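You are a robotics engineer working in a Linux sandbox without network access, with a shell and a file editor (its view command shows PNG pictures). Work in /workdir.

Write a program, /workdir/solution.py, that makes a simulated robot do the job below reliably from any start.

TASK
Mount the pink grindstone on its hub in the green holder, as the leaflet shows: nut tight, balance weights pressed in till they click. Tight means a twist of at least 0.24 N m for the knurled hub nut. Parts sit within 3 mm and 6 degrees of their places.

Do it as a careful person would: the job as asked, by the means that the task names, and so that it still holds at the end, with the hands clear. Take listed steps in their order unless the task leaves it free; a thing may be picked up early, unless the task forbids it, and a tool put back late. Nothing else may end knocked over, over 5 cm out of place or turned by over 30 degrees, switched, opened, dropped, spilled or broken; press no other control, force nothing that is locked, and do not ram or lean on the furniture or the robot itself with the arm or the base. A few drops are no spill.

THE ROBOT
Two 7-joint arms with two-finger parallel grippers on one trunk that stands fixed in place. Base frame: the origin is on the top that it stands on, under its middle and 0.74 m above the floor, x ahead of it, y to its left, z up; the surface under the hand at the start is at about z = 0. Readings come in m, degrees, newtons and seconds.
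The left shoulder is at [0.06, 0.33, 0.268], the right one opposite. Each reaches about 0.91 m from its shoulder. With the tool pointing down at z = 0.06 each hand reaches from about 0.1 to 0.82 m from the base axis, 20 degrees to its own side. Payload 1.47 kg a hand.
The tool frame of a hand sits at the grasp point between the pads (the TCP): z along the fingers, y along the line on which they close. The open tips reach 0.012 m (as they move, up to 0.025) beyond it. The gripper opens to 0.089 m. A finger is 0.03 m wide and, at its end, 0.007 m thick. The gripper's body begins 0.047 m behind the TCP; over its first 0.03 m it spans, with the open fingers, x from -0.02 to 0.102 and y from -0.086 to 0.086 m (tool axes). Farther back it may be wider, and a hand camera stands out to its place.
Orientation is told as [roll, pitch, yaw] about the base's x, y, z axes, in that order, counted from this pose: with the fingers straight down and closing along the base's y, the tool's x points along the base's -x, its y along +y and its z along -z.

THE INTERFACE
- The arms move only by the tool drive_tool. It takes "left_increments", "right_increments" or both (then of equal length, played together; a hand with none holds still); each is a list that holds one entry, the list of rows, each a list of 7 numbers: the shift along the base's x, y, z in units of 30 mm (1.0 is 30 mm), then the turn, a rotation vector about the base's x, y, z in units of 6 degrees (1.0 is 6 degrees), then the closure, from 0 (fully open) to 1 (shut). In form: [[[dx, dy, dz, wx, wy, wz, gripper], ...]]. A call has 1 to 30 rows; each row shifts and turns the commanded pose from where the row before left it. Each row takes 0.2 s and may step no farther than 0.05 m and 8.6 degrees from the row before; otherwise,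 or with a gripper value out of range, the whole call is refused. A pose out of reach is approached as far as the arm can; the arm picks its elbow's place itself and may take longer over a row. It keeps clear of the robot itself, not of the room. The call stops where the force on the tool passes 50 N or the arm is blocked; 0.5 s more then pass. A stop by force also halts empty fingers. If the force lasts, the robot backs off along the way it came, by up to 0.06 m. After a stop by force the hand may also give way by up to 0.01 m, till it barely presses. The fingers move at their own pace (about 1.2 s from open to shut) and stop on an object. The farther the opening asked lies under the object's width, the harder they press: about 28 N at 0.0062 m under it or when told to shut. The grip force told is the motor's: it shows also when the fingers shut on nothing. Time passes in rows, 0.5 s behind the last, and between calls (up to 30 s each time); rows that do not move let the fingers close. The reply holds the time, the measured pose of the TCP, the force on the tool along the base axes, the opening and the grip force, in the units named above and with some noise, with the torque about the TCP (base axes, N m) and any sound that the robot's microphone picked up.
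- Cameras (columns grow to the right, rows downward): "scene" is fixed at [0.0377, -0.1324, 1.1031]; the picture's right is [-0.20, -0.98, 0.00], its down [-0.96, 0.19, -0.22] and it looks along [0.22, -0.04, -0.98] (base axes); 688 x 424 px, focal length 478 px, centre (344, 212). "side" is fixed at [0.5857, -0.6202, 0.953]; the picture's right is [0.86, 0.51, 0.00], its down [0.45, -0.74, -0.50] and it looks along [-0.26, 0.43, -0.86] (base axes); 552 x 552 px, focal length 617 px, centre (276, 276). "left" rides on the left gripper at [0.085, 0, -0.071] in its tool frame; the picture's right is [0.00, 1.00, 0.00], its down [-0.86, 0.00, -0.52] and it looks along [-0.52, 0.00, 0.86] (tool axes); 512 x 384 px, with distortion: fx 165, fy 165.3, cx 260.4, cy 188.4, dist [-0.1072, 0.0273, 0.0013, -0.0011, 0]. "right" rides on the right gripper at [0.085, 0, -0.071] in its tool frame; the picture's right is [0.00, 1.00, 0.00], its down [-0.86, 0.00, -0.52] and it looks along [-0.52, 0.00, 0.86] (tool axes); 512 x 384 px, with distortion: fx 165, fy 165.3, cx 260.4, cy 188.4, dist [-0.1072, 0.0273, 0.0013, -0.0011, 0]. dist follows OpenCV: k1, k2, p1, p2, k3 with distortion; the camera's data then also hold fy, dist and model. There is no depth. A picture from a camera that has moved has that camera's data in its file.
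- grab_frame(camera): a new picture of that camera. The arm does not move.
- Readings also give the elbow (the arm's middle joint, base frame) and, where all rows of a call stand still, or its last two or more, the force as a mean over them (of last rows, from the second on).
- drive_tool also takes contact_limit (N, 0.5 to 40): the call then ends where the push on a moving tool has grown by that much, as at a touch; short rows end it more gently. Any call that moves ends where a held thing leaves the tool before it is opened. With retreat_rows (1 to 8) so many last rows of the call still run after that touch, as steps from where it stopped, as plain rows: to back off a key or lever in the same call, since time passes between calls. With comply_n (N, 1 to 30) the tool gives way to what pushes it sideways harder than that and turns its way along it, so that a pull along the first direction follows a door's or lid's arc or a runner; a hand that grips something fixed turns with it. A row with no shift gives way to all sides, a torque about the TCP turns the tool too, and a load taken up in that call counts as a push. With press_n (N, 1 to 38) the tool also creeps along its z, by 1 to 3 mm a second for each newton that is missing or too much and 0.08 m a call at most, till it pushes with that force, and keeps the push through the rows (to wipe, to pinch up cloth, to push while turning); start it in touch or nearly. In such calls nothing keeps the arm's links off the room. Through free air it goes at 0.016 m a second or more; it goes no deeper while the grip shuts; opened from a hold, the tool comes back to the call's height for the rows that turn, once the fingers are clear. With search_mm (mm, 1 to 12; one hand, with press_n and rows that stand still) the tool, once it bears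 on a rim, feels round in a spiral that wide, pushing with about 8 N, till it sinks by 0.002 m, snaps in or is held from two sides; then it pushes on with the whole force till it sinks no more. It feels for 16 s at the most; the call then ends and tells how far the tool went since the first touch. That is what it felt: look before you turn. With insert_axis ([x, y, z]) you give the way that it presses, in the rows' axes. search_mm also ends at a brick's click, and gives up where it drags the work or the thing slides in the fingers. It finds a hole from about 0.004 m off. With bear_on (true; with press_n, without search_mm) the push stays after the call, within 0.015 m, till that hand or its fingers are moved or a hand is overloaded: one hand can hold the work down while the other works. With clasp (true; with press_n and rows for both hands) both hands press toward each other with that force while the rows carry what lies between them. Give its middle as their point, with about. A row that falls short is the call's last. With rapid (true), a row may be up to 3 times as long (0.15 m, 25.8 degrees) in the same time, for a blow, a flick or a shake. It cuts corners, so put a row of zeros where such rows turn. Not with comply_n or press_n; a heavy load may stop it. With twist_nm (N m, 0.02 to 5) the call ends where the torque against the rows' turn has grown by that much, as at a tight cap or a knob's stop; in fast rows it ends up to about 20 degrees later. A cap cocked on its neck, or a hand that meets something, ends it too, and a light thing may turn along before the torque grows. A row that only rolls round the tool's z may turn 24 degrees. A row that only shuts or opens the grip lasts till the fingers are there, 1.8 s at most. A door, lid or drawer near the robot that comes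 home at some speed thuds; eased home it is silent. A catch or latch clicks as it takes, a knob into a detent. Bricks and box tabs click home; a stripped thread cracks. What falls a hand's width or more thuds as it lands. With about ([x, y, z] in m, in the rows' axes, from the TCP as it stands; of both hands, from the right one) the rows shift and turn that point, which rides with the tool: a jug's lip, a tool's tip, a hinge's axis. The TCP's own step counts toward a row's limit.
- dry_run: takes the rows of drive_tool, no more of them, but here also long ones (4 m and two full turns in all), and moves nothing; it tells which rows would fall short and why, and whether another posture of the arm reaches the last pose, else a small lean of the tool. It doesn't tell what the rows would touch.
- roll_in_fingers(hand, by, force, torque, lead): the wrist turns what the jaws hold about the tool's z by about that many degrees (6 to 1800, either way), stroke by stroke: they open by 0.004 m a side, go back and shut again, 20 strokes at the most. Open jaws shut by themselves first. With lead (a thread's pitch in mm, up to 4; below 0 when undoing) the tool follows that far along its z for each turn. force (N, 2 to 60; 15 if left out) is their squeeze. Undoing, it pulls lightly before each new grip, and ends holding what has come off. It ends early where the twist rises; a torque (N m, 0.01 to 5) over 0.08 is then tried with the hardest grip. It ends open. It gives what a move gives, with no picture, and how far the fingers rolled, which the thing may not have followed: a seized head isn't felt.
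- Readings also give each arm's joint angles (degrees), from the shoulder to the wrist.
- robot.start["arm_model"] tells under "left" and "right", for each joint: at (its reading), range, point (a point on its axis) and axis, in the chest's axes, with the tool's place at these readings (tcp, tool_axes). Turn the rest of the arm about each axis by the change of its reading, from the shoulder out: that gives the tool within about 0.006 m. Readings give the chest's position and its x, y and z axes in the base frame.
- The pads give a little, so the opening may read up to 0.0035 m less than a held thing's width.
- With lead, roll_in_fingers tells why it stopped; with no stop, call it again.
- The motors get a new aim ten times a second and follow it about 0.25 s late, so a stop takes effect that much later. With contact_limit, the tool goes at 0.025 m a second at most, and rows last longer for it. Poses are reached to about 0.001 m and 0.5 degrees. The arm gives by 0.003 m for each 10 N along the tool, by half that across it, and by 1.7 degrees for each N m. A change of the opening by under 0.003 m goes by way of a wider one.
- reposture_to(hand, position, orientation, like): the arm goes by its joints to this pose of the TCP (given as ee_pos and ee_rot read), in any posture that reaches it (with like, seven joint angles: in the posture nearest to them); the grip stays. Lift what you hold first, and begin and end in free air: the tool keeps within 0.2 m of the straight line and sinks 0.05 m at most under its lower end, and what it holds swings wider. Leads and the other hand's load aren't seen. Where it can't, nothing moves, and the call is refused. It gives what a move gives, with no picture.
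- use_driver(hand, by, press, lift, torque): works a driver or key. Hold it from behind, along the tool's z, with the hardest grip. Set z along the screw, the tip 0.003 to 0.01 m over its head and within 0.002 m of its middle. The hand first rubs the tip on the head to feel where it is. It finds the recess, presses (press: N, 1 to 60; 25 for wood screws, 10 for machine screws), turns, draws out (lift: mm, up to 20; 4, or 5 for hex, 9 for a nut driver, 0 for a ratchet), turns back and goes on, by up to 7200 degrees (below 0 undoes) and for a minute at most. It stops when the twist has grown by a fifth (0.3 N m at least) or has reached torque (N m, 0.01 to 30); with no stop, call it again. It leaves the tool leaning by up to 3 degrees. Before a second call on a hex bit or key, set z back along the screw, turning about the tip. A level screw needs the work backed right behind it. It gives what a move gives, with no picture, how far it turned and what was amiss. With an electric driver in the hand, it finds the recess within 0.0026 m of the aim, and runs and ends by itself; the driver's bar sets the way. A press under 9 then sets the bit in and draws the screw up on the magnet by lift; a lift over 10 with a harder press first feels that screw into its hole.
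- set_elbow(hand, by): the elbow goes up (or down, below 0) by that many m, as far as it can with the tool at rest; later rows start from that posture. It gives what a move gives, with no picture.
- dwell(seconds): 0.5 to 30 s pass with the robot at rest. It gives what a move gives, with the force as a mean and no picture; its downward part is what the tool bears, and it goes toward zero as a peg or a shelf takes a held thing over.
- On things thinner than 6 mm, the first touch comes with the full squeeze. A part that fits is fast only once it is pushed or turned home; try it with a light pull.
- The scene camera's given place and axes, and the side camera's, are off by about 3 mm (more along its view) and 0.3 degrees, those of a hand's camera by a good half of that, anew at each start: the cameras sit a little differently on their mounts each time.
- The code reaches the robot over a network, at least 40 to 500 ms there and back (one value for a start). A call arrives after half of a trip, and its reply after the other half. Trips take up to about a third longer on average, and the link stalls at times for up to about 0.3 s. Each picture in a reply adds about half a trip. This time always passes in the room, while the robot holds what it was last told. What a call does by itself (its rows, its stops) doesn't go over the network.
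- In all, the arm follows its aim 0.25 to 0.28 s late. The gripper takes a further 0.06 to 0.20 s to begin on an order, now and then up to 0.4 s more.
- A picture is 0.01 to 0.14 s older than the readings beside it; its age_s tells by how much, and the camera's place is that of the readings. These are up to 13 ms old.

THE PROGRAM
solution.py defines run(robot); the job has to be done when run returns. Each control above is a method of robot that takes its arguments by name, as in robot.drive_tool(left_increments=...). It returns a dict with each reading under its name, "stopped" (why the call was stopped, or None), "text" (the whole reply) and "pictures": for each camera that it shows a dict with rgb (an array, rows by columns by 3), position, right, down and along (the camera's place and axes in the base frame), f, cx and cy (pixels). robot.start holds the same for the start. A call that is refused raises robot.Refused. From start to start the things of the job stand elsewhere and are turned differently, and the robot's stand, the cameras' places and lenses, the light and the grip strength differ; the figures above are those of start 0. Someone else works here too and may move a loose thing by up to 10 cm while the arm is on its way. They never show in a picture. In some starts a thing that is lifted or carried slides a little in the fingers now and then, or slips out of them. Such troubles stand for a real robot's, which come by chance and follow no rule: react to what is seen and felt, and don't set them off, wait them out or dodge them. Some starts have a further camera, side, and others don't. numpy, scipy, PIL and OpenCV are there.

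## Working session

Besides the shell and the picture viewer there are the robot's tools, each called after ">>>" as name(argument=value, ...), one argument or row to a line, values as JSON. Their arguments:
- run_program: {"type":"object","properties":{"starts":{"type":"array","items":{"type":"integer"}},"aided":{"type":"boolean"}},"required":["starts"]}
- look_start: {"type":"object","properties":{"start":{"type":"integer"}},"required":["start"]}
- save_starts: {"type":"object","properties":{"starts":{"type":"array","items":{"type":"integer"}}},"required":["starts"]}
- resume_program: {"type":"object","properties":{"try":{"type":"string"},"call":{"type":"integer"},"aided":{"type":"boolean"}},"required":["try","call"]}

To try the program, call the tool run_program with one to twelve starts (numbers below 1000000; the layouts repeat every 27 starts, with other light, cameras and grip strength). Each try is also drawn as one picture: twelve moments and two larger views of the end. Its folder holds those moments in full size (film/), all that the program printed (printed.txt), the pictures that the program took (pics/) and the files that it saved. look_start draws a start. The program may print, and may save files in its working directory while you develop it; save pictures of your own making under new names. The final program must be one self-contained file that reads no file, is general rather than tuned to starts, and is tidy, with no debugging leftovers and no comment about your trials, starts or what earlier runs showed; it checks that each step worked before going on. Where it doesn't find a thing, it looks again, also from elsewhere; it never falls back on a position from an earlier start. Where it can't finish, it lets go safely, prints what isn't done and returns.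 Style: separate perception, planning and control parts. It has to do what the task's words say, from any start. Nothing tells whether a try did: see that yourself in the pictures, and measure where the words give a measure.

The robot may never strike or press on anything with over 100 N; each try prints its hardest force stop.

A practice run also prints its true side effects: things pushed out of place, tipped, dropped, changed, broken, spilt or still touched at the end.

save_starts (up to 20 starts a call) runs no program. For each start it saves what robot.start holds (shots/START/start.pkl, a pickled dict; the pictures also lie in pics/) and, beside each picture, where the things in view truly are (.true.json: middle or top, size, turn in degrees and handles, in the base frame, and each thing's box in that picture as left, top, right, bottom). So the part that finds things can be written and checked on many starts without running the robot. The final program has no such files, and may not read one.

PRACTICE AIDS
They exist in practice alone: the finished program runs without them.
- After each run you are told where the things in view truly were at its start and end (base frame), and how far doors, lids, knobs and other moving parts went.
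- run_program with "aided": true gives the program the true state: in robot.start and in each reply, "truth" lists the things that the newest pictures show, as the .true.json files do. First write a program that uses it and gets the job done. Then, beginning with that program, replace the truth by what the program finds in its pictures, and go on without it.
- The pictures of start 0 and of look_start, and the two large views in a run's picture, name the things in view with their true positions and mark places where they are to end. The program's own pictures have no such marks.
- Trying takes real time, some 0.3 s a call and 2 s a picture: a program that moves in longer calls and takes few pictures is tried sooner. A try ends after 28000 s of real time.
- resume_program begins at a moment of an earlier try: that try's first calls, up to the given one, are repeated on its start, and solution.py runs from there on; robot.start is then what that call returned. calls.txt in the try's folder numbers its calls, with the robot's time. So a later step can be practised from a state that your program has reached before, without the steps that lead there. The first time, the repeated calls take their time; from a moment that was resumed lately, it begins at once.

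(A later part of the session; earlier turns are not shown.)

```bash
cd /workdir; cat src/p8*.py
```

```text
ATTEMPTS = 6
NUT_TORQUES = (0.32, 0.28)
# How high and how slanted a seated part may look; one that is not seated stands higher than that.
SEAT_TOLERANCES = {"hub": (0.005, 6), "blotter": (0.003, 6), "stone": (0.003, 4), "flange": (0.003, 7),
                   "nut": (0.003, 9)}


class Handler:
    """Takes up, carries and sets down parts with one hand."""

    def __init__(self, scout):
        self.scout, self.pilot, self.rig = scout, scout.pilot, scout.rig
        self.planner, self.bench = scout.planner, scout.bench

    def in_hand(self, hand):
        return self.pilot.held[hand].moved(self.rig.rotation(hand), self.rig.position(hand))

    def in_tool_axes(self, hand, part):
        return part.seen_from(self.rig.rotation(hand), self.rig.position(hand))

    def fetch(self, kind, seats):
        """Takes up a loose part of a kind so that it can go to one of the seats for its grip; gives the hand."""
        parts = self.scout.loose(kind)
        hand = self.take_up(parts, grips, lambda hand, held: self.planner.placings(hand, held, seats(held)))
        if hand is None:
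            self.set_aside(parts[0])
            raise Setback(f"the {kind} first had to be moved to where there is more room")
        return hand

    def set_aside(self, part):
        """Moves a loose part to a free spot on the bench."""
        places = self.planner.handy_places(part)

        def onward(hand, held):
            return [stance for place in places for stance in self.planner.pickings(hand, place, held)]

        hand = self.take_up([part], level_grips if part.lying else grips, onward)
        if hand is None:
            raise Trouble(f"no hand can take up the {part.kind} at {part.middle.round(3)}")
        if not self.pilot.reach_any(onward(hand, self.pilot.held[hand])):
            raise Setback(f"the {hand} arm finds no way to a free spot")
        self.check_grip(hand)
        self.rig.shift(hand, -backing(self.rig.rotation(hand), self.rise(hand, places[0].foot) - 0.006),
                       contact_limit=5)
        self.lower(hand, places[0].foot, 3)
        part = self.release(hand)
        part.foot[2] = places[0].foot[2]
        self.bench.parts.append(part)
        self.scout.expect(part, self.scout.look(hand))

    def take_up(self, parts, ways, onward):
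        """Takes up the handiest of the parts; gives the hand, or None."""
        spoilt = []
        for _ in range(ATTEMPTS):
            plans = [(part, *plan) for part in parts
                     if (plan := self.planner.picking(part, ways(part), onward, spoilt))]
            if not plans:
                break
            part, stance, held = min(plans, key=lambda plan: plan[1].cost - 10 * plan[0].lying)
            self.rig.set_opening(stance.hand, part.shape.grip_width + JAW_ROOM)
            if self.pilot.reach(stance) and self.grasp(part, stance, held):
                return stance.hand
            spoilt.append(stance)
        return None

    def grasp(self, part, stance, held):
        """Goes down to a part, grips it and comes back up; tells whether it is in the hand."""
        rig, hand, rotation = self.rig, stance.hand, stance.rotation
        self.scout.expect(part, self.scout.look(hand))
        if not rig.reaches(hand, part.foot - rotation @ held.foot, rotation):
            return False
        aloft = backing(rotation, part.shape.height * part.axis[2] * 0.5 + 0.018)
        rig.move(hand, part.foot - rotation @ held.foot + aloft, rotation)
        views = self.scout.look(hand)
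        if self.scout.confirm(part, views):
            position = part.foot - rotation @ held.foot
            rig.align(hand, position, rotation, speed=0.025, contact_limit=5)
            if np.linalg.norm(rig.position(hand) - position) < 0.003 and self.grip(hand, part, held):
                rig.shift(hand, LIFT_OFF * UP, speed=0.02)
                rig.move(hand, stance.position, rotation)
                self.pilot.check_hold(hand)
                return True
        rig.move(hand, stance.position, rotation)
        self.scout.expect(part, views)
        return False

    def grip(self, hand, part, held):
        """Closes the fingers on a part, lightly on card; tells whether they have it."""
        self.rig.set_opening(hand, part.shape.grip_width - 0.003 if part.kind == "blotter" else 0.0)
        self.pilot.held[hand] = replace(held, foot=self.in_tool_axes(hand, part).foot * [1, 0, 1])
        if not self.pilot.holds(hand):
            self.pilot.held[hand] = None
            self.rig.set_opening(hand, part.shape.grip_width + JAW_ROOM)
            return False
        self.bench.parts.remove(part)
        return True

    def check_grip(self, hand):
        """Measures how the part sits between the fingers."""
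        views = self.scout.look(hand)
        self.pilot.check_hold(hand)
        part, _ = fit_held(views, self.in_hand(hand), self.rig.rotation(hand)[:, 1])
        self.pilot.held[hand] = self.in_tool_axes(hand, part)

    def bring(self, hand, seats, entry):
        """Takes the held part, upright, to just over the height at which it enters a seat; gives that seat."""
        options = seats(self.pilot.held[hand])
        stance = self.pilot.reach_any(self.planner.placings(hand, self.pilot.held[hand], options))
        if not stance:
            raise Setback(f"the {hand} arm finds no way to the place of the {self.pilot.held[hand].kind}")
        seat = min((foot for foot, _ in options), key=lambda foot: level_gap(foot, self.in_hand(hand).foot))
        for clearance in (0.014, 0.004):
            self.check_grip(hand)
            position = seat * [1, 1, 0] + (entry + clearance) * UP - stance.rotation @ self.pilot.held[hand].foot
            self.rig.align(hand, position, stance.rotation, speed=0.025, contact_limit=6)
        return seat

    def rise(self, hand, seat):
        """How far the held part is over its seat."""
        return self.in_hand(hand).foot[2] - seat[2]

    def lower(self, hand, seat, force):
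        """Lowers the held part till it bears on something."""
        self.pilot.check_hold(hand)
        self.rig.feel([hand], -(self.rise(hand, seat) + 0.004) * UP, force)

    def feel_in(self, hand, seat, force, search_mm=3):
        """Lowers the held part; if it bears on a rim, feels round for the way in. Tells whether it is in."""
        self.lower(hand, seat, force)
        if self.rise(hand, seat) > 0.003:
            self.check_grip(hand)
        if self.rise(hand, seat) > 0.003:
            self.rig.stand(hand, 3, press_n=force, search_mm=search_mm, insert_axis=[0, 0, -1])
        return self.rise(hand, seat) < 0.003

    def release(self, hand):
        """Lets go and rises clear; gives the part as it was last held."""
        part, rig = self.in_hand(hand), self.rig
        rig.set_opening(hand, part.shape.grip_width + (0.008 if part.kind == "weight" else JAW_ROOM))
        self.pilot.held[hand] = None
        self.withdraw(hand)
        return part

    def withdraw(self, hand):
        rig = self.rig
        rig.shift(hand, backing(rig.rotation(hand), 0.015), speed=0.03)
        rig.shift(hand, max(CARRY_HEIGHT + 0.03 - rig.position(hand)[2], 0.005) * UP)

    def press(self, point, yaws, opening, force):
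        """Feels down with the fingertips towards a point of the stack; tells how far over it they met something."""
        stance = self.pilot.reach_any(self.planner.pressings(point, yaws, opening))
        if not stance:
            raise Trouble("no hand gets over the stack to press on it")
        rig, hand = self.rig, stance.hand
        rig.set_opening(hand, opening)
        touching, way = point + tip_depth(opening) * UP, STUD_TOP + 0.008 - point[2]
        rig.align(hand, touching + way * UP, stance.rotation, contact_limit=5)
        rig.feel([hand], -(way + 0.003 + 0.0003 * force) * UP, force)
        rise = rig.position(hand)[2] - touching[2]
        rig.move(hand, stance.position, speed=0.05)
        return rise

    def put_down(self, hand):
        """Sets whatever is still in the hand down on what is beneath it; gives the part as it was last held."""
        if self.pilot.holds(hand):
            self.rig.feel([hand], -(self.in_hand(hand).foot[2] + 0.004) * UP, 3, speed=0.02)
        return self.release(hand)


class StoneBearer:
    """Takes the stone from its rest to the hub between both hands."""

    def __init__(self, scout):
        self.scout, self.pilot, self.rig = scout, scout.pilot, scout.rig
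        self.planner, self.bench = scout.planner, scout.bench
        self.cradle, self.stone, self.source = None, None, None

    def inward(self, hand):
        return unit(self.rig.rotation(hand)[:, 2] * [1, 1, 0])

    def go_to(self, foot, gap, speed, **options):
        ways = {hand: self.cradle.pose(hand, foot, gap)[0] - self.rig.position(hand) for hand in HANDS}
        return self.rig.move_both(ways, speed, **options)

    def squeeze(self, steps):
        """Brings the hands' push on the stone's rim to what its hold needs; tells whether that was reached."""
        wanted = 9.0 if self.cradle.touch < 0 else 18.0
        for _ in range(steps):
            lacks = {hand: wanted + self.rig.force(hand) @ self.inward(hand) for hand in HANDS}
            if np.mean(list(lacks.values())) < 1.5:
                return True
            self.rig.move_both({hand: min(lacks[hand] / 2200, 0.003) * self.inward(hand) for hand in HANDS}, 0.01)
        return False

    def take(self, stone, cradle):
        """Lifts the stone; tells whether it came up."""
        rig, self.cradle = self.rig, cradle
        for hand in HANDS:
            rig.set_opening(hand, cradle.opening)
            stance = self.planner.stance_at(hand, *cradle.pose(hand, carried(stone.foot), cradle.free_gap))
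            if not self.pilot.reach(stance, other_stays=hand == HANDS[1]):
                return False
        self.scout.expect(stone, self.scout.look(*HANDS))
        if not all(rig.reaches(hand, *cradle.pose(hand, stone.foot, 0.0)) for hand in HANDS):
            return False
        self.go_to(stone.foot + 0.045 * UP, cradle.free_gap, 0.08)
        views = self.scout.look(*HANDS)
        if self.scout.confirm(stone, views) and not self.go_to(stone.foot, cradle.free_gap, 0.02, contact_limit=6):
            if not self.go_to(stone.foot, 0.001, 0.02, contact_limit=6) and self.squeeze(10):
                self.bench.parts.remove(stone)
                self.stone, self.source = stone, stone.foot
                self.bear(stone.foot + 0.012 * UP, 0.015)
                self.check_hold()
                self.bear(carried(stone.foot), 0.05)
                return True
            self.part_hands()
        self.raise_hands()
        self.scout.expect(stone, views)
        return False

    def bear(self, foot, speed, swung=0.0):
        """Carries the stone to a place and a share of the swing, and levels it if it leans much.

        The robot stops when a finger loses touch; the hold is then checked before going on.
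        """
        rig = self.rig
        for _ in range(ATTEMPTS):
            lean = np.degrees(np.cross(self.stone.axis, UP))
            swing = np.mean([wrap(self.cradle.bearings[hand] + swung * self.cradle.swing - azimuth(-self.inward(hand)))
                             for hand in HANDS])
            held = [self.stone.seen_from(rig.rotation(hand), rig.position(hand)) for hand in HANDS]
            stopped = rig.carry(self.stone.foot, foot - self.stone.foot,
                                swing * UP + unit(lean) * max(np.linalg.norm(lean) - 2.0, 0), speed)
            self.stone = Part("stone", np.mean([part.moved(rig.rotation(hand), rig.position(hand)).foot
                                                for part, hand in zip(held, HANDS)], axis=0))
            if not stopped:
                return
            self.check_hold()
        raise Setback("the arms were stopped again and again while they carried the stone")

    def bears_weight(self):
        self.rig.rest()
        return sum(self.rig.force(hand)[2] for hand in HANDS) < -0.55 * STONE_WEIGHT

    def check_hold(self):
        """Renews the squeeze and measures how the stone lies between the hands."""
        firm = self.squeeze(4)
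        guesses = [self.stone.moved(np.eye(3), -sunk * UP) for sunk in (0.0, 0.003, 0.006)]
        stone, support = fit_part(self.scout.look(*HANDS), guesses, np.eye(3), 0.005, LEVEL)
        if not firm or support < 0.8 * LEAST_SUPPORT["stone"]:
            raise Setback("the stone is not firmly between the hands")
        self.stone = stone

    def put_on(self):
        """Sets the lifted stone on the hub."""
        for height, speed in ((CARRY_HEIGHT, 0.05), (STUD_TOP + 0.006, 0.02), (SPIGOT_TOP + 0.004, 0.02)):
            self.check_hold()
            self.bear(self.bench.holder.origin + height * UP, speed, swung=1.0)
        self.put_down(STONE_SEAT)

    def put_back(self):
        """Takes the stone back to where it came from if it is still held; gives it as it was last held."""
        if level_gap(self.stone.foot, self.bench.holder.origin) > 0.01 and self.bears_weight():
            self.rig.carry(self.stone.foot, (self.source - self.stone.foot) * [1, 1, 0], np.zeros(3), 0.03)
            self.stone = Part("stone", self.source * [1, 1, 0] + self.stone.foot * UP)
        return self.put_down(self.source[2])

    def put_down(self, height):
        """Lowers the stone, to a height at most, till its weight is taken, and lets go; gives it as last held."""
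        stone, self.stone = self.stone, None
        lowest = self.rig.position("left")[2] + height - 0.003 - stone.foot[2]
        for _ in range(3):
            way = lowest - self.rig.position("left")[2]
            if way > -0.002 or not self.bears_weight():
                break
            self.rig.feel(HANDS, way * UP, 8)
        self.part_hands()
        self.raise_hands()
        return stone

    def part_hands(self):
        """A move ends where the fingers lose touch, so it is repeated."""
        rig = self.rig
        goals = {hand: rig.position(hand) - (self.cradle.free_gap + 0.004) * self.inward(hand) for hand in HANDS}
        for _ in range(4):
            ways = {hand: goals[hand] - rig.position(hand) for hand in HANDS}
            if max(level_gap(way, 0) for way in ways.values()) > 0.002:
                rig.move_both(ways, 0.01)

    def raise_hands(self):
        self.rig.move_both({hand: max(CARRY_HEIGHT + 0.01 - self.rig.position(hand)[2], 0.005) * UP
                            for hand in HANDS}, 0.06)


class Job:
    """The steps of the leaflet, each with a check of whether it worked."""

    def __init__(self, scout):
        self.scout, self.pilot, self.rig = scout, scout.pilot, scout.rig
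        self.planner, self.bench = scout.planner, scout.bench
        self.handler, self.bearer = Handler(scout), StoneBearer(scout)
        self.failed_cradles, self.empty_holes, self.nut_is_tight = [], [], False

    def steps(self):
        """For each of STEP_NAMES, what is done and what tells whether it worked."""
        def ring(kind, seat):
            return partial(self.mount_ring, kind, seat), partial(self.inspect_ring, kind, seat)

        return [(self.mount_hub, partial(self.inspect, "hub", HUB_SEAT)),
                ring("blotter", LOWER_BLOTTER_SEAT),
                (self.mount_stone, partial(self.inspect_ring, "stone", STONE_SEAT)),
                ring("blotter", UPPER_BLOTTER_SEAT),
                ring("flange", FLANGE_SEAT),
                (self.start_nut, partial(self.inspect, "nut", NUT_START)),
                (self.tighten_nut, self.inspect_nut),
                *[(self.mount_weight, self.inspect_weight)] * COUNTS["weight"]]

    def persist(self, act, check):
        """Repeats a step till its check is passed. A part that fell over the holder may be in its place."""
        for _ in range(ATTEMPTS):
            try:
                act()
            except Setback as setback:
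                print(f"Setback: {setback}.")
                part = self.empty_hands()
                if part is None:
                    continue
                if level_gap(part.foot, self.bench.holder.origin) > 0.03:
                    self.scout.lose(part)
                    continue
            if check():
                return
        raise Trouble(f"{ATTEMPTS} attempts have failed")

    def empty_hands(self):
        """Sets down what is held; gives the part as it was last held, or None."""
        for hand in HANDS:
            if self.pilot.held[hand]:
                return self.handler.put_down(hand)
        return self.bearer.put_back() if self.bearer.stone else None

    def stand_clear(self):
        self.empty_hands()
        for hand in HANDS:
            self.pilot.make_way(hand, spheres(self.bench.holder.origin + STUD_TOP * UP, 0.12))

    def on_axis(self, height):
        return lambda _: [(self.bench.holder.origin + height * UP, yaw) for yaw in YAWS]

    def in_holes(self, held):
        """The fingers stay on the weight's outer side."""
        flip = 180 * (held.middle[0] < 0)
        return [(hole, azimuth(hole - self.bench.holder.origin) + flip) for hole in self.empty_holes]

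    def inspect(self, kind, seat):
        """Whether a part that was just let go sits at its height on the holder's axis."""
        origin, (most_rise, most_lean) = self.bench.holder.origin, SEAT_TOLERANCES[kind]
        part, support = fit_stacked(self.scout.circle_stack(2), kind, origin, spaced(seat, seat + 0.027, 0.003))
        if support < 0.8 * LEAST_SUPPORT[kind]:
            self.scout.lose(part)
            return False
        if level_gap(part.foot, origin) < 0.003 and part.foot[2] < seat + most_rise and part.lean < most_lean:
            part = Part(kind, origin + seat * UP, mounted=True)
        self.bench.parts.append(part)
        return part.mounted

    def inspect_ring(self, kind, seat):
        """As inspect, but a part that has caught on the spigot is first pushed down."""
        origin = self.bench.holder.origin
        if self.inspect(kind, seat):
            return True
        for part in self.bench.loose(kind):
            if level_gap(part.middle, origin) < 0.008:
                self.handler.press(origin + (seat + part.shape.height) * UP, YAWS, SHAPES["hub"].grip_width + 0.009, 5)
                self.bench.parts.remove(part)
                return self.inspect(kind, seat)
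        return False

    def mount_hub(self):
        """The square foot is turned on the socket's rim till it drops in."""
        rig, handler, seats = self.rig, self.handler, self.on_axis(HUB_SEAT)
        hand = handler.fetch("hub", seats)
        seat = handler.bring(hand, seats, COLLAR_TOP)
        handler.lower(hand, seat, 5)
        angle = self.planner.swing(rig.stance(hand), seat, 100.0, rig.opening(hand))
        if handler.rise(hand, seat) > 0.004 and angle:
            turns = turn(np.outer(np.linspace(0, angle, MOST_ROWS + 1)[1:], UP))
            rig.follow({hand: (seat + turns @ (rig.position(hand) - seat), turns @ rig.rotation(hand))},
                       press_n=6, insert_axis=[0, 0, -1], twist_nm=0.15)
            rig.stand(hand, 10, press_n=6, insert_axis=[0, 0, -1])
        handler.release(hand)

    def mount_ring(self, kind, height):
        handler, seats = self.handler, self.on_axis(height)
        hand = handler.fetch(kind, seats)
        seat = handler.bring(hand, seats, SPIGOT_TOP)
        if kind == "blotter":
            handler.lower(hand, seat, 5)
        else:
            handler.feel_in(hand, seat, 6)
        handler.release(hand)

    def clear_round_holder(self):
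        """Moves away the loose parts that the mounted stone would make hard to get at."""
        for part in self.bench.loose():
            if part.kind != "stone" and level_gap(part.middle, self.bench.holder.origin) < 0.16:
                if self.planner.later_effort(part) > 3.5:
                    self.handler.set_aside(part)

    def mount_stone(self):
        self.clear_round_holder()
        stone = self.scout.loose("stone")[0]
        cradle = self.planner.cradling(stone, self.failed_cradles)
        if cradle is None:
            others = [part for part in self.bench.loose() if part is not stone]
            self.handler.set_aside(min(others, key=lambda part: level_gap(part.middle, stone.middle)))
            raise Setback("room had to be made beside the stone")
        if not self.bearer.take(stone, cradle):
            self.failed_cradles.append(cradle)
            raise Setback("the hands got no hold of the stone")
        self.bearer.put_on()

    def start_nut(self):
        handler, seats = self.handler, self.on_axis(NUT_START)
        hand = handler.fetch("nut", seats)
        handler.feel_in(hand, handler.bring(hand, seats, STUD_TOP), 5)
        handler.release(hand)

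    def tighten_nut(self):
        """Rolls the nut down; the lesser torque is for fingers that slip before the greater one."""
        rig, nut = self.rig, self.bench.stack("nut")[0]
        held, _ = next(grips(nut))
        stance = self.pilot.reach_any([
            replace(stance, cost=stance.cost + abs(stance.joints[6]) / 200)
            for hand in HANDS for stance in self.planner.placings(hand, held, self.on_axis(NUT_SEAT)(held))])
        if not stance:
            raise Trouble("no hand gets over the nut")
        hand = stance.hand
        rig.set_opening(hand, nut.shape.grip_width + JAW_ROOM)
        rig.align(hand, nut.foot - stance.rotation @ held.foot, stance.rotation, speed=0.025, contact_limit=5)
        self.nut_is_tight = any(rig.screw(hand, torque) for torque in NUT_TORQUES)
        nut.foot[2] = max((rig.position(hand) + rig.rotation(hand) @ held.foot)[2], NUT_SEAT)
        self.handler.withdraw(hand)

    def inspect_nut(self):
        """Whether the tight nut bears on the flange; the flange's holes are found in the same views."""
        views, nut = self.scout.circle_stack(3), self.bench.stack("nut")[0]
        seen, _ = fit_stacked(views, "nut", self.bench.holder.origin, spaced(NUT_SEAT, STUD_TOP, 0.003))
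        nut.foot[2] = max(seen.foot[2], NUT_SEAT)
        holes, clearness = find_holes(views, self.bench.stack("flange")[0])
        self.empty_holes = list(holes * [1, 1, 0] + WEIGHT_SEAT * UP)
        return self.nut_is_tight and nut.foot[2] < NUT_SEAT + 0.0025 and clearness > 0.1

    def mount_weight(self):
        handler = self.handler
        self.rig.sounds.clear()
        hand = handler.fetch("weight", self.in_holes)
        for search_mm in (3, 4, 5):
            seat = handler.bring(hand, self.in_holes, NUT_SEAT)
            if handler.feel_in(hand, seat, 10, search_mm) or self.rig.heard_click():
                break
            self.rig.shift(hand, (CARRY_HEIGHT - handler.in_hand(hand).foot[2]) * UP, speed=0.03)
        else:
            handler.lower(hand, seat, 5)
        handler.release(hand)

    def inspect_weight(self):
        """Whether a further weight stands in a hole and has clicked; it is pressed home if it has not yet."""
        views = self.scout.circle_stack(2)
        weights = [Part("weight", hole, mounted=True) for hole in self.empty_holes]
        supports = [fit_resting(views, [weight], 0.002)[1] for weight in weights]
        weight = weights[int(np.argmax(supports))]
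        if not self.rig.heard_click() and not (max(supports) > LEAST_SUPPORT["weight"] and self.press_home(weight)):
            self.scout.lose(weight)
            return False
        if any("pop" in sound for sound in self.rig.sounds):
            for earlier in self.bench.stack("weight"):
                self.press_home(earlier)
        self.bench.parts.append(weight)
        del self.empty_holes[weights.index(weight)]
        return True

    def press_home(self, weight):
        """Presses on a weight with shut fingertips that miss the nut; tells whether it clicked or is that deep."""
        outward = azimuth(weight.foot - self.bench.holder.origin)
        point = weight.foot + weight.shape.height * UP + 0.011 * heading(outward)
        for force in (14, 24):
            rise = self.handler.press(point, outward + np.array([0.0, 180.0]), 0.0, force)
            if self.rig.heard_click():
                return True
        return abs(rise) < 0.002


STEP_NAMES = ("hub into the holder", "first blotter on", "stone on", "second blotter on", "outer flange on",
              "nut on the stud", "nut tight", "first weight in", "second weight in", "third weight in")


def run(robot):
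    job, done = None, 0
    try:
        rig = Rig(robot)
        bench, views = find_bench(rig)
        job = Job(Scout(Pilot(rig, Planner(rig.chains, bench))))
        job.scout.survey(views)
        for act, check in job.steps():
            job.persist(act, check)
            print(f"Done: {STEP_NAMES[done]}.")
            done += 1
    except (Trouble, robot.Refused) as trouble:
        print(f"Stopped: {trouble}. Not done: {', '.join(STEP_NAMES[done:])}.")
    finally:
        if job:
            job.stand_clear()
```

```bash
cd /workdir; cat w/dbg.py w/trace.py w/off.py w/ed.py w/lg.sh w/build.sh
```

```text
# ---- development wrapper ----
import pickle, time, traceback, builtins
np.set_printoptions(precision=4, suppress=True, linewidth=220)
DBG = {'n': 0, 'calls': 0, 'truth': {}, 'tag': '', 'cpu': time.process_time()}
def log(*a):
    with open('log.txt', 'a') as f: builtins.print(*a, file=f)
def print(*a):
    log('##', *a); builtins.print(*a)
_call, _view = Rig.call, Rig.view
def _where():
    return '/'.join(f.name for f in traceback.extract_stack() if f.name not in ('run', '<module>', '_dview', '_where', 'look', '<listcomp>', '<lambda>', '_w', 'main', '_dcall') and 'solution' in f.filename)
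def _dcall(self, control, **a):
    cpu = time.process_time() - DBG['cpu']
    if cpu > 3: log('   cpu %.1f' % cpu)
    try:
        r = _call(self, control, **a)
    except self.robot.Refused as e:
        log('   REFUSED', control, a if control != 'drive_tool' else '', str(e)[:300]); raise
    finally: DBG['cpu'] = time.process_time()
    DBG['calls'] += 1
    if control == 'grab_frame':
        DBG['truth'] = r.get('truth')
        return r
    hs = [h for h in HANDS if h + '_increments' in a or a.get('hand') == h]
    if hs: DBG['hs'] = hs
    for h in DBG.get('hs', []):
        log(f"   {r['time_s']:6.1f} {control[:5]} {h[0]}", ' '.join(f'{k}={v}' for k, v in a.items() if not k.endswith('ments') and k not in ('hand', 'position', 'orientation', 'like', 'about', 'insert_axis', 'seconds')),
              (np.array(r[h + '_ee_pos']) * 1000).round(1), r[h + '_ee_rot'], 'F', r[h + '_contact_force'], 'Mz', r[h + '_moment'][2], 'w', r[h + '_gripper_width'], r[h + '_gripper_force'],
              ('dq%.0f' % np.abs(np.array(a['like']) - r[h + '_joint angles']).max()) if 'like' in a else '', 'STOP ' + r['stopped'][:160] if r['stopped'] else '')
    for l in r['text'].split('\n'):
        if l and not l.startswith(('left_', 'right_', 'chest', 'time_s', 'stopped')) and 'joints allow' not in l: log('      >', l[:250])
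    return r
def _dview(self, camera, picture):
    v = _view(self, camera, picture)
    truth = DBG['truth'] if DBG['calls'] else self.robot.start.get('truth')
    v.id = DBG['n']; DBG['n'] += 1; v.truth = truth
    p = {k: x for k, x in picture.items() if k != 'rgb'}; p['png'] = cv2.imencode('.png', picture['rgb'])[1].tobytes()
    p['position'] = v.given_origin; p.update(zip(CAMERA_AXES, v.given_axes))
    tag = DBG['tag'] or _where()
    pickle.dump(dict(camera=camera, picture=p, links=v.links, hands=v.hands, colour=v.bench_colour, error=self.mount_errors.get(camera), truth=truth, tag=tag, time=self.state['time_s']), open(f'v{v.id:03d}.pkl', 'wb'))
    log(f'   view {v.id} {camera} {tag}')
    return v
Rig.call, Rig.view = _dcall, _dview
KIND = {'wheel hub': 'hub', 'blue card blotter': 'blotter', 'pink grindstone': 'stone', 'outer flange': 'flange', 'knurled hub nut': 'nut', 'brass balance weight': 'weight'}
def truepart(t):
    k = KIND[t['name']]; c = np.array(t['centre'])
    if t['tilt'] > 45:
        ax = heading(float(t['yaw']) - 90); return Part(k, c - ax * SHAPES[k].height / 2, ax)
    return Part(k, np.array([c[0], c[1], t['foot_top_z'][0]]))

def _tr(kind, near):
    T = [t for t in DBG['truth'] or [] if KIND.get(t['name']) == kind]
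    if not T: return ''
    t = min(T, key=lambda t: np.linalg.norm(t['centre'] - near))
    return f"ERR {((near - t['centre']) * 1000).round(1)} tilt {t['tilt']} yaw {t['yaw']}"
def _ps(p): return f"{p.kind} {(p.foot * 1000).round(1)} ax {np.degrees(p.axis[:2]).round(1)}"
def _wrapfit(name):
    f = globals()[name]
    def _w(*a, **k):
        r = f(*a, **k)
        who = traceback.extract_stack()[-2].name
        if who not in ('find_parts', 'fit_resting', 'fit_held', 'fit_stacked') and not (who in ('strayed', '<listcomp>') and r[1] > 0.8 * LEAST_SUPPORT[r[0].kind]):
            log('   FIT', who, _ps(r[0]), 's%.2f' % r[1], _tr(r[0].kind, r[0].middle))
        return r
    globals()[name] = _w
for _n in ('fit_resting', 'fit_held', 'fit_stacked', 'fit_part'): _wrapfit(_n)
def _show(x):
    if isinstance(x, Part): return _ps(x)
    if isinstance(x, Stance): return f"{x.hand} {(x.position * 1000).round()} yaw {wrap(azimuth(x.rotation[:, 1]) - 90):.0f} pitch {np.degrees(np.arctan2(x.rotation[2, 0], -x.rotation[2, 2])):.0f} c{x.cost:.1f}"
    if isinstance(x, (list, tuple)): return '[' + '; '.join(map(_show, x)) + ']'
    if isinstance(x, View): return 'v%d' % x.id
    if isinstance(x, (float, np.floating)): return '%.4f' % x
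    return str(x) if isinstance(x, (str, int, bool, np.bool_, np.ndarray, Cradle, type(None))) else '.'
def _wrapm(cls, name, before=True):
    f = getattr(cls, name) if cls else globals()[name]
    def _w(*a, **k):
        if before: log('>>', name, _show(a[1:]))
        r = f(*a, **k)
        if r is not None: log('<<', name, _show(r))
        return r
    setattr(cls, name, _w) if cls else globals().__setitem__(name, _w)
for _c, _ns in ((Handler, 'grasp set_aside release press'), (Rig, 'feel_way'), (Scout, 'search_near search_bench'), (Bench, 'note'), (StoneBearer, 'take'), (Job, 'inspect inspect_weight inspect_nut press_home')):
    for _n in _ns.split(): _wrapm(_c, _n)
for _c, _ns in ((Handler, 'rise'), (None, 'find_holes')):
    for _n in _ns.split(): _wrapm(_c, _n, False)
_cal = calibrate
def calibrate(views, holder):
    r = _cal(views, holder); log('CALIB', r)
    pickle.dump(dict(holder=(r[0].origin, r[0].yaw), errors=r[1]), open('calib.pkl', 'wb'))
    return r
_cg = Handler.check_grip
def _w(self, hand):
    h = self.pilot.held[hand]; _cg(self, hand); g = self.pilot.held[hand]
    log('   HELD', h.kind, 'moved', ((g.middle - h.middle) * 1000).round(1), 'pitch %.1f -> %.1f' % (pitch_of(h), pitch_of(g)), 'before:', _tr(h.kind, h.moved(self.rig.rotation(hand), self.rig.position(hand)).middle))
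Handler.check_grip = _w
def print(*a):
    log('##', *a)
    if not str(a[0]).lower().startswith('done'): builtins.print(*a)
_run = run
def run(robot):
    try: _run(robot)
    except Exception:
        log(traceback.format_exc()); builtins.print('CRASH', traceback.format_exc().splitlines()[-1])
import glob,pickle,json,sys,time
exec(''.join(open(f).read() for f in sorted(glob.glob('/workdir/src/p[0-9]*.py'))))
from mont import mont
np.set_printoptions(precision=3,suppress=True,linewidth=200)
LAY=pickle.load(open('/workdir/w/layouts.pkl','rb'))
KIND={'wheel hub':'hub','blue card blotter':'blotter','pink grindstone':'stone','outer flange':'flange','knurled hub nut':'nut','brass balance weight':'weight'}
def rpy(e): return Rotation.from_euler('xyz',e,degrees=True).as_matrix()@TOOL_DOWN
def mkview(c,p,S,ch,bc=None):
    links=np.vstack([MAST]+[ch[h].column for h in HANDS]+[ch[h].links(np.array(S[h+'_joint angles']))[0] for h in HANDS])
    v=View(c,p,links,[(np.array(S[h+'_ee_pos']),rpy(S[h+'_ee_rot']),hand_boxes(S[h+'_gripper_width'],S[h+'_gripper_width'])) for h in HANDS],bc); v.rgb=p['rgb']; return v
def startviews(s):
    S=pickle.load(open(f'/workdir/shots/{s}/start.pkl','rb')); ch={h:Chain(S,h) for h in HANDS}
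    return S,[mkview(c,p,S,ch) for c,p in S['pictures'].items()]
def truepart(t):
    k=KIND[t['name']];c=np.array(t['centre'])
    if t['tilt']>45:
        ax=heading(float(t['yaw'])-90);return Part(k,c-ax*SHAPES[k].height/2,ax)
    return Part(k,np.array([c[0],c[1],t['foot_top_z'][0]]))
def truebench(s):
    l=LAY[s];lf=[t for t in l['T'] if t['name']=='leaflet'][0]
    b=Bench(Place(np.array([*l['H'],0]),l['yaw']),Place(np.array([*lf['centre'][:2],0])-heading(lf['yaw']+90.)*0.0965,lf['yaw']+90),[np.zeros(3),np.array([.06,.33,0]),np.array([.06,-.33,0])])
    b.fixtures['crate']=Place(b.holder.to_base([0.338,-0.41,0]),l['yaw']+3)
    for t in l['T']:
        if t['name'] in KIND: b.parts.append(truepart(t))
        n=t['name'].split()[-1]
        if n in('block','board'): b.fixtures[n]=Place(np.array([*t['centre'][:2],0]),t['yaw'])
        if n=='rest': b.stands.append(spheres(np.array([*t['centre'][:2],0.025])+0.026*heading(YAWS),0.01))
    return b
def yp(R): return round(float(wrap(azimuth(R[:,1])-90))),round(float(np.degrees(np.arctan2(R[2,0],-R[2,2]))))
def loadviews(d,err=True):
    V=[]
    try: E=pickle.load(open(d+'/calib.pkl','rb'))
    except FileNotFoundError: E=None
    for f in sorted(glob.glob(d+'/v[0-9]*.pkl')):
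        r=pickle.load(open(f,'rb'));p=r['picture'];p['rgb']=cv2.imdecode(np.frombuffer(p['png'],np.uint8),1)
        v=View(r['camera'],p,r['links'],r['hands'],r['colour']);v.rgb=p['rgb'];v.truth=r['truth'];v.tag=r['tag'];v.id=int(f[-7:-4]);v.rec=r
        if err and E and v.camera in E['errors']: v.remount(E['errors'][v.camera])
        V.append(v)
    return V,E
import os
RUNS=[d for d in sorted(glob.glob('/workdir/runs/01[23]_*')) if os.path.exists(d+'/calib.pkl')]
def trueparts(V):
    P=[]
    for v in V:
        for t in v.truth or []:
            if t['name'] in KIND and all(level_gap(p.middle,np.array(t['centre']))>0.005 or p.kind!=KIND[t['name']] for p in P): P.append(truepart(t))
    return P
def crop(v,c,half=0.04,size=200,parts=(),pts=None):
    px=v.project(c[None])[0];r=half/v.pixel_size(c);k=size/(2*r)
    M=np.array([[k,0,size/2-k*px[0]],[0,k,size/2-k*px[1]]])
    im=cv2.warpAffine(np.clip(v.rgb[...,::-1]*(130/v.bench_colour.mean()),0,255).astype(np.uint8),M,(size,size),flags=cv2.INTER_CUBIC)
    L=[outline(v,p)[0]@p.frame.T+p.foot for p in parts]+([] if pts is None else [pts])
    for P,col in zip(L,((0,255,0),(0,0,255),(255,255,0))*5):
        for q in v.project(P)@M[:,:2].T+M[:,2]:
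            if 0<=q[0]<size-1 and 0<=q[1]<size-1: im[int(q[1]+.5),int(q[0]+.5)]=col
    return im
def label(im,t):
    for i,l in enumerate(t.split('\n')): cv2.putText(im,l,(2,11+12*i),0,0.38,(0,255,255),1)
    return im
def sub(p,*pairs):
    p='/workdir/'+p;s=open(p).read()
    for a,b in zip(pairs[::2],pairs[1::2]):
        assert s.count(a)==1,(s.count(a),a)
        s=s.replace(a,b)
    open(p,'w').write(s)
def between(p,a,b,new):
    p='/workdir/'+p;s=open(p).read();i=s.index(a);j=s.index(b,i) if b else len(s)
    open(p,'w').write(s[:i]+new+s[j:])
#!/bin/bash
# lg.sh run from to : compact log
grep -v -E '^   view|dwell|repos|cpu' runs/$1/log.txt | sed -n "/$2/,/$3/p" | sed -E 's/drive //; s/contact_limit=/c/; s/stopped in row/row/; s/ +/ /g; s/, /,/g; s/ax \[0\. 0\.\]//; s/np.float64//g; s/\(right hand\)|\(left hand\)//' | cut -c1-${W:-150}
#!/bin/bash
cd /workdir; cat src/p[0-9]*.py "$@" > solution.py; python3 -m py_compile solution.py && wc -l solution.py
```

```bash
cd /workdir; for s in 4 9 21 24 26 1 3; do echo "== $s"; grep -E "FIT (inspect|check_hold)" runs/018_start$s/log.txt | cut -c1-170; done
```

```text
== 4
   FIT inspect hub [329.3 -74.7  30. ] ax [ 0.  -0.7] s0.68 ERR [-0.7 -0.1 -1.5] tilt 0 yaw 1.0
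   FIT inspect blotter [329.7 -75.6  54.5] ax [ 1.3 -0.7] s0.81 ERR [-0.3  0.4 -0.5] tilt 0 yaw -104.0
   FIT check_hold stone [ 334.6 -220.7   41.2] ax [-1.2  0.8] s0.72 ERR [ 0.4  0.4 -0.8] tilt 2 yaw -74.0
   FIT check_hold stone [ 335.7 -221.1  124.2] ax [-0.2  0.4] s0.68 ERR [ 0.7 -0.1  0.2] tilt 1 yaw -74.0
   FIT check_hold stone [330.  -75.5 123.5] ax [-1.1  0.8] s0.70 ERR [ 0.8 -0.3 -0.5] tilt 2 yaw -74.0
   FIT check_hold stone [331.5 -74.7 107. ] ax [-0.3  0.3] s0.69 ERR [ 0.5 -0.7 -0. ] tilt 1 yaw -74.0
   FIT inspect stone [329.5 -74.5  56.3] ax [0.2 0.4] s0.69 ERR [ 0.5  0.5 -0.7] tilt 0 yaw -74.0
   FIT inspect blotter [329.7 -74.5  69.5] ax [0.5 1.6] s0.00 ERR [-0.3 -0.5 -2.5] tilt 0 yaw -132.0
== 9
   FIT inspect hub [ 356.8 -173.4   30.1] ax [-1.1 -0.8] s0.61 ERR [-0.9 -0.9 -1.4] tilt 0 yaw -47.0
   FIT inspect blotter [ 357.  -173.5   75.4] ax [-12.8   8.2] s0.84 ERR [-0.3 -0.4 -0.6] tilt 15 yaw -60.0
   FIT inspect blotter [ 356.9 -173.6   52.9] ax [ 1.5 -1. ] s0.83 ERR [-0.  -0.6 -2.1] tilt 0 yaw -60.0
   FIT check_hold stone [ 524.6 -269.9   40.5] ax [-0.9  1.2] s0.66 ERR [-0.5 -0.7  0.5] tilt 2 yaw -62.0
   FIT check_hold stone [ 525.9 -268.1  122.7] ax [-0.4  0.8] s0.65 ERR [-0.1 -0.9 -0.3] tilt 2 yaw -62.0
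   FIT check_hold stone [ 376.3 -183.8  119.5] ax [-2.2  0.9] s0.73 ERR [ 0.  -0.7 -0.5] tilt 3 yaw -63.0
   FIT check_hold stone [ 357.  -173.6  123.1] ax [-2.1  1.1] s0.66 ERR [ 0.8 -0.5  0.1] tilt 3 yaw -63.0
   FIT check_hold stone [ 357.3 -172.2  107.2] ax [-1.3  0.5] s0.70 ERR [ 0.2 -0.1 -0.8] tilt 2 yaw -63.0
   FIT inspect stone [ 357.9 -173.3   55.7] ax [0.6 0.2] s0.71 ERR [ 1.  -0.3 -1.3] tilt 0 yaw -64.0
   FIT inspect blotter [ 357.6 -173.2   71.3] ax [-4.2  0.1] s0.87 ERR [ 0.6 -0.2 -0.7] tilt 0 yaw -47.0
   FIT inspect flange [ 357.3 -173.7   73.4] ax [-2.4  0.1] s0.78 ERR [-1.   0.4 -0.6] tilt 0 yaw -106.0
   FIT inspect nut [ 357.7 -173.8   95. ] ax [-2.8 -0.5] s0.74 ERR [ 0.2  0.2 -2. ] tilt 0 yaw -157.0
   FIT inspect_nut nut [ 356.1 -173.6   84.7] ax [3.7 0.3] s0.78 ERR [-0.3 -0.6 -1.3] tilt 0 yaw -175.0
   FIT inspect_weight weight [ 372.  -158.2   79. ] ax [0. 0.] s0.13 ERR [36.   9.8 -0.5] tilt 0 yaw -56.0
   FIT inspect_weight weight [ 336.  -167.7   79. ] ax [0. 0.] s0.86 ERR [-0.   0.3 -0.5] tilt 0 yaw -56.0
   FIT inspect_weight weight [ 360.6 -193.3   79. ] ax [0. 0.] s0.10 ERR [ 24.6 -25.3  -0.5] tilt 0 yaw -56.0
   FIT inspect_weight weight [ 373.4 -158.2   79. ] ax [0. 0.] s0.83 ERR [ 0.4 -0.2 -0.5] tilt 0 yaw -91.0
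   FIT inspect_weight weight [ 361.7 -194.5   79. ] ax [0. 0.] s0.08 ERR [ 24.7 -26.5  -0.5] tilt 0 yaw -56.0
   FIT inspect_weight weight [ 363.1 -195.4   79. ] ax [0. 0.] s0.84 ERR [ 0.1 -0.4 -0.5] tilt 0 yaw 0.0
== 21
   FIT inspect hub [330.1 -74.8  30.6] ax [-0.4 -0.9] s0.61 ERR [-0.2 -0.3 -1. ] tilt 0 yaw 91.0
   FIT inspect blotter [330.  -74.9  75.4] ax [ 5.4 17.8] s0.84 ERR [ 0.1  0.4 -0.7] tilt 18 yaw -157.0
   FIT inspect blotter [329.7 -74.9  52.9] ax [-0.5 -1.3] s0.82 ERR [-0.3  0.1 -2.1] tilt 0 yaw -155.0
   FIT check_hold stone [ 374.4 -244.5   40.3] ax [0.5 0.6] s0.69 ERR [-0.5  0.6 -0.7] tilt 1 yaw -86.0
   FIT check_hold stone [ 375.7 -245.4  122.9] ax [0.7 0.5] s0.66 ERR [-0.2  0.6 -0.1] tilt 1 yaw -85.0
   FIT check_hold stone [327.5 -77.2 122.7] ax [ 0.7 -0.3] s0.64 ERR [ 0.6 -0.3 -0.3] tilt 0 yaw -70.0
   FIT check_hold stone [330.6 -74.2 108. ] ax [ 0.5 -0.5] s0.63 ERR [ 0.6 -0.3 -0. ] tilt 1 yaw -70.0
   FIT inspect stone [329.4 -76.1  55.5] ax [ 0.5 -0.4] s0.67 ERR [ 0.5 -0.2 -1.5] tilt 0 yaw -69.0
   FIT inspect blotter [329.5 -75.3  69.1] ax [-0.2  2.3] s0.00 ERR [ 0.5 -0.3 -2.9] tilt 0 yaw -150.0
== 24
   FIT inspect hub [277.6 -73.7  42.2] ax [ 1.  -0.2] s0.46 ERR [-3.8  0.2 -0.3] tilt 13 yaw -101.0
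   FIT inspect hub [280.3 -75.   30.7] ax [ 0.  -0.9] s0.66 ERR [ 0.3 -0.6 -0.8] tilt 0 yaw -90.0
   FIT inspect blotter [280.  -74.2  77. ] ax [-8.9 30.7] s0.83 ERR [-0.2 -0.6 -0.2] tilt 33 yaw -169.0
   FIT inspect blotter [280.4 -75.9  52.6] ax [-0.9 -0.8] s0.86 ERR [-0.6  0.1 -2.4] tilt 0 yaw -171.0
   FIT check_hold stone [ 280.2 -265.2   41.8] ax [-0.9  0.5] s0.66 ERR [ 0.1 -0.2 -0.2] tilt 1 yaw -85.0
   FIT check_hold stone [ 279.7 -265.1  122.8] ax [-0.8  0.7] s0.70 ERR [ 0.5  0.  -0.2] tilt 1 yaw -85.0
   FIT check_hold stone [282.5 -70.4 122.6] ax [-0.4 -0.2] s0.36 ERR [0.5 1.6 1.6] tilt 7 yaw -91.0
   FIT check_hold stone [282.3 -72.6 107.1] ax [-0.5 -0.7] s0.34 ERR [2.2 3.3 0.1] tilt 8 yaw -91.0
   FIT inspect stone [281.  -79.6  85.6] ax [ 0.1 -0. ] s0.33 ERR [-1.  -1.6  8.6] tilt 23 yaw -93.0
== 26
   FIT inspect hub [ 356.7 -172.7   32.4] ax [ 0.8 -1.8] s0.65 ERR [0.2 0.2 0.9] tilt 0 yaw -44.0
   FIT inspect blotter [ 357.1 -172.7   53.9] ax [-0.1  0.8] s0.80 ERR [ 0.1  0.4 -1.1] tilt 0 yaw -149.0
   FIT check_hold stone [ 495.  -248.6   41.3] ax [0.2 0.6] s0.72 ERR [0.1 0.5 0.3] tilt 1 yaw -33.0
   FIT check_hold stone [ 493.3 -249.5  122.8] ax [0.2 0.3] s0.68 ERR [-0.7 -0.4 -0.2] tilt 1 yaw -33.0
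   FIT check_hold stone [ 357.1 -171.9  122.8] ax [0.5 0.3] s0.70 ERR [ 0.2  0.2 -0.2] tilt 1 yaw -33.0
   FIT check_hold stone [ 357.1 -173.2  108. ] ax [0.8 0.8] s0.70 ERR [ 0.2 -0.1  0. ] tilt 1 yaw -33.0
   FIT inspect stone [ 357.2 -173.2   55.6] ax [ 0.7 -0.3] s0.67 ERR [ 0.3 -0.3 -1.4] tilt 0 yaw -31.0
   FIT inspect blotter [ 357.2 -172.9   68.9] ax [1.6 3.5] s0.00 ERR [ 0.2  0.2 -3.1] tilt 0 yaw -134.0
== 1
   FIT inspect hub [229.1 -74.3  29.6] ax [ 1.  -1.3] s0.65 ERR [-0.3 -0.  -1.9] tilt 0 yaw 91.0
   FIT inspect blotter [229.3 -75.   54.1] ax [-0.6  1.8] s0.81 ERR [-0.7  0.  -0.9] tilt 0 yaw -127.0
   FIT check_hold stone [ 233.9 -277.    41.1] ax [-0.1  0.5] s0.67 ERR [-0.1  0.1  0.1] tilt 1 yaw -113.0
   FIT check_hold stone [ 231.6 -278.4  123.4] ax [-0.4  1. ] s0.65 ERR [-0.4 -0.3 -0.6] tilt 1 yaw -113.0
   FIT check_hold stone [229.1 -75.7 124.5] ax [ 0.7 -0.6] s0.60 ERR [ 0.3 -0.8  0.5] tilt 0 yaw -113.0
   FIT check_hold stone [230.3 -74.5 107.5] ax [0.5 0.1] s0.69 ERR [ 0.4  0.6 -0.5] tilt 1 yaw -113.0
   FIT inspect stone [230.3 -74.8  55.9] ax [ 0.6 -0.1] s0.67 ERR [ 0.3  0.2 -1.1] tilt 0 yaw -113.0
   FIT inspect blotter [230.5 -74.5  68.9] ax [1.2 4. ] s0.86 ERR [ 0.5  0.6 -3.1] tilt 0 yaw -174.0
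   FIT inspect flange [230.1 -75.4  71.4] ax [2.6 0.2] s0.79 ERR [ 0.3  0.6 -2.6] tilt 0 yaw 24.0
   FIT inspect nut [230.4 -74.8  95. ] ax [0. 0.] s0.69 ERR [ 0.4  0.2 -2. ] tilt 0 yaw 72.0
   FIT inspect_nut nut [230.1 -73.9  85.4] ax [ 0.6 -4. ] s0.77 ERR [ 0.2  0.5 -0.7] tilt 0 yaw 57.0
   FIT inspect_weight weight [243.8 -57.9  79. ] ax [0. 0.] s0.84 ERR [ 0.8  0.1 -0.5] tilt 0 yaw 116.0
   FIT inspect_weight weight [209.1 -72.8  79. ] ax [0. 0.] s0.16 ERR [-33.9 -14.8  -0.5] tilt 0 yaw 116.0
   FIT inspect_weight weight [236.2 -95.5  79. ] ax [0. 0.] s0.15 ERR [ -6.8 -37.5  -0.5] tilt 0 yaw 116.0
   FIT inspect_weight weight [208.2 -72.9  79. ] ax [0. 0.] s0.83 ERR [ 0.2 -0.9 -0.5] tilt 0 yaw 143.0
   FIT inspect_weight weight [238.1 -92.8  79. ] ax [0. 0.] s0.20 ERR [ -4.9 -34.8  -0.5] tilt 0 yaw 116.0
   FIT inspect_weight weight [238.8 -95.6  79. ] ax [0. 0.] s0.84 ERR [ 0.8  0.4 -0.5] tilt 0 yaw -55.0
== 3
   FIT inspect hub [329.7 -74.6  30.4] ax [ 0.3 -0.7] s0.63 ERR [-0.1 -0.1 -1.1] tilt 0 yaw 0.0
   FIT inspect blotter [329.8 -74.7  53.2] ax [-0.1 -0.5] s0.80 ERR [-0.2  0.3 -1.8] tilt 0 yaw -85.0
   FIT check_hold stone [ 352.8 -203.5   40.9] ax [-0.7  0.9] s0.70 ERR [ 0.7  0.6 -0.1] tilt 1 yaw -123.0
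   FIT check_hold stone [ 352.3 -205.6  123.4] ax [-0.2  0.7] s0.64 ERR [ 1.3 -0.5 -0.6] tilt 1 yaw -123.0
   FIT check_hold stone [332.7 -93.4 120. ] ax [-1.4  2.7] s0.70 ERR [ 0.5 -0.  -0. ] tilt 3 yaw -112.0
   FIT check_hold stone [330.6 -74.9 123.8] ax [-0.7  2. ] s0.68 ERR [ 1.5  0.3 -0.2] tilt 3 yaw -110.0
   FIT check_hold stone [328.9 -73.9 107. ] ax [-1.   2.1] s0.68 ERR [-0.2  0.4 -0. ] tilt 2 yaw -111.0
   FIT inspect stone [330.5 -75.   55.5] ax [0.3 0.6] s0.70 ERR [ 0.5  0.1 -1.5] tilt 0 yaw -110.0
   FIT inspect blotter [330.4 -74.9  70.1] ax [-5.1  3.1] s0.86 ERR [ 0.3  0.2 -1.9] tilt 0 yaw 135.0
   FIT inspect flange [330.1 -75.3  72.2] ax [ 2.9 -1.1] s0.82 ERR [ 0.4  0.6 -1.8] tilt 0 yaw 165.0
   FIT inspect nut [330.6 -76.4  95.8] ax [-1.3  3. ] s0.70 ERR [ 0.4 -0.9 -1.2] tilt 0 yaw 13.0
   FIT inspect_nut nut [329.9 -73.7  85. ] ax [ 0.2 -4.7] s0.80 ERR [-0.1  0.5 -1.1] tilt 0 yaw -5.0
   FIT inspect_weight weight [335.9 -54.4  79. ] ax [0. 0.] s0.84 ERR [-0.1 -0.4 -0.5] tilt 0 yaw 178.0
   FIT inspect_weight weight [308.6 -79.9  79. ] ax [0. 0.] s0.27 ERR [-27.4 -25.9  -0.5] tilt 0 yaw 178.0
   FIT inspect_weight weight [345.2 -91.6  79. ] ax [0. 0.] s0.49 ERR [  9.2 -37.6  -0.5] tilt 0 yaw 178.0
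   FIT inspect_weight weight [310.2 -78.3  79. ] ax [0. 0.] s0.09 ERR [-25.8 -24.3  -0.5] tilt 0 yaw 178.0
   FIT inspect_weight weight [345.6 -90.5  79. ] ax [0. 0.] s0.84 ERR [ 0.6  0.5 -0.5] tilt 0 yaw 17.0
   FIT inspect_weight weight [308.2 -80.2  79. ] ax [0. 0.] s0.84 ERR [-0.8 -0.2 -0.5] tilt 0 yaw 129.0
```

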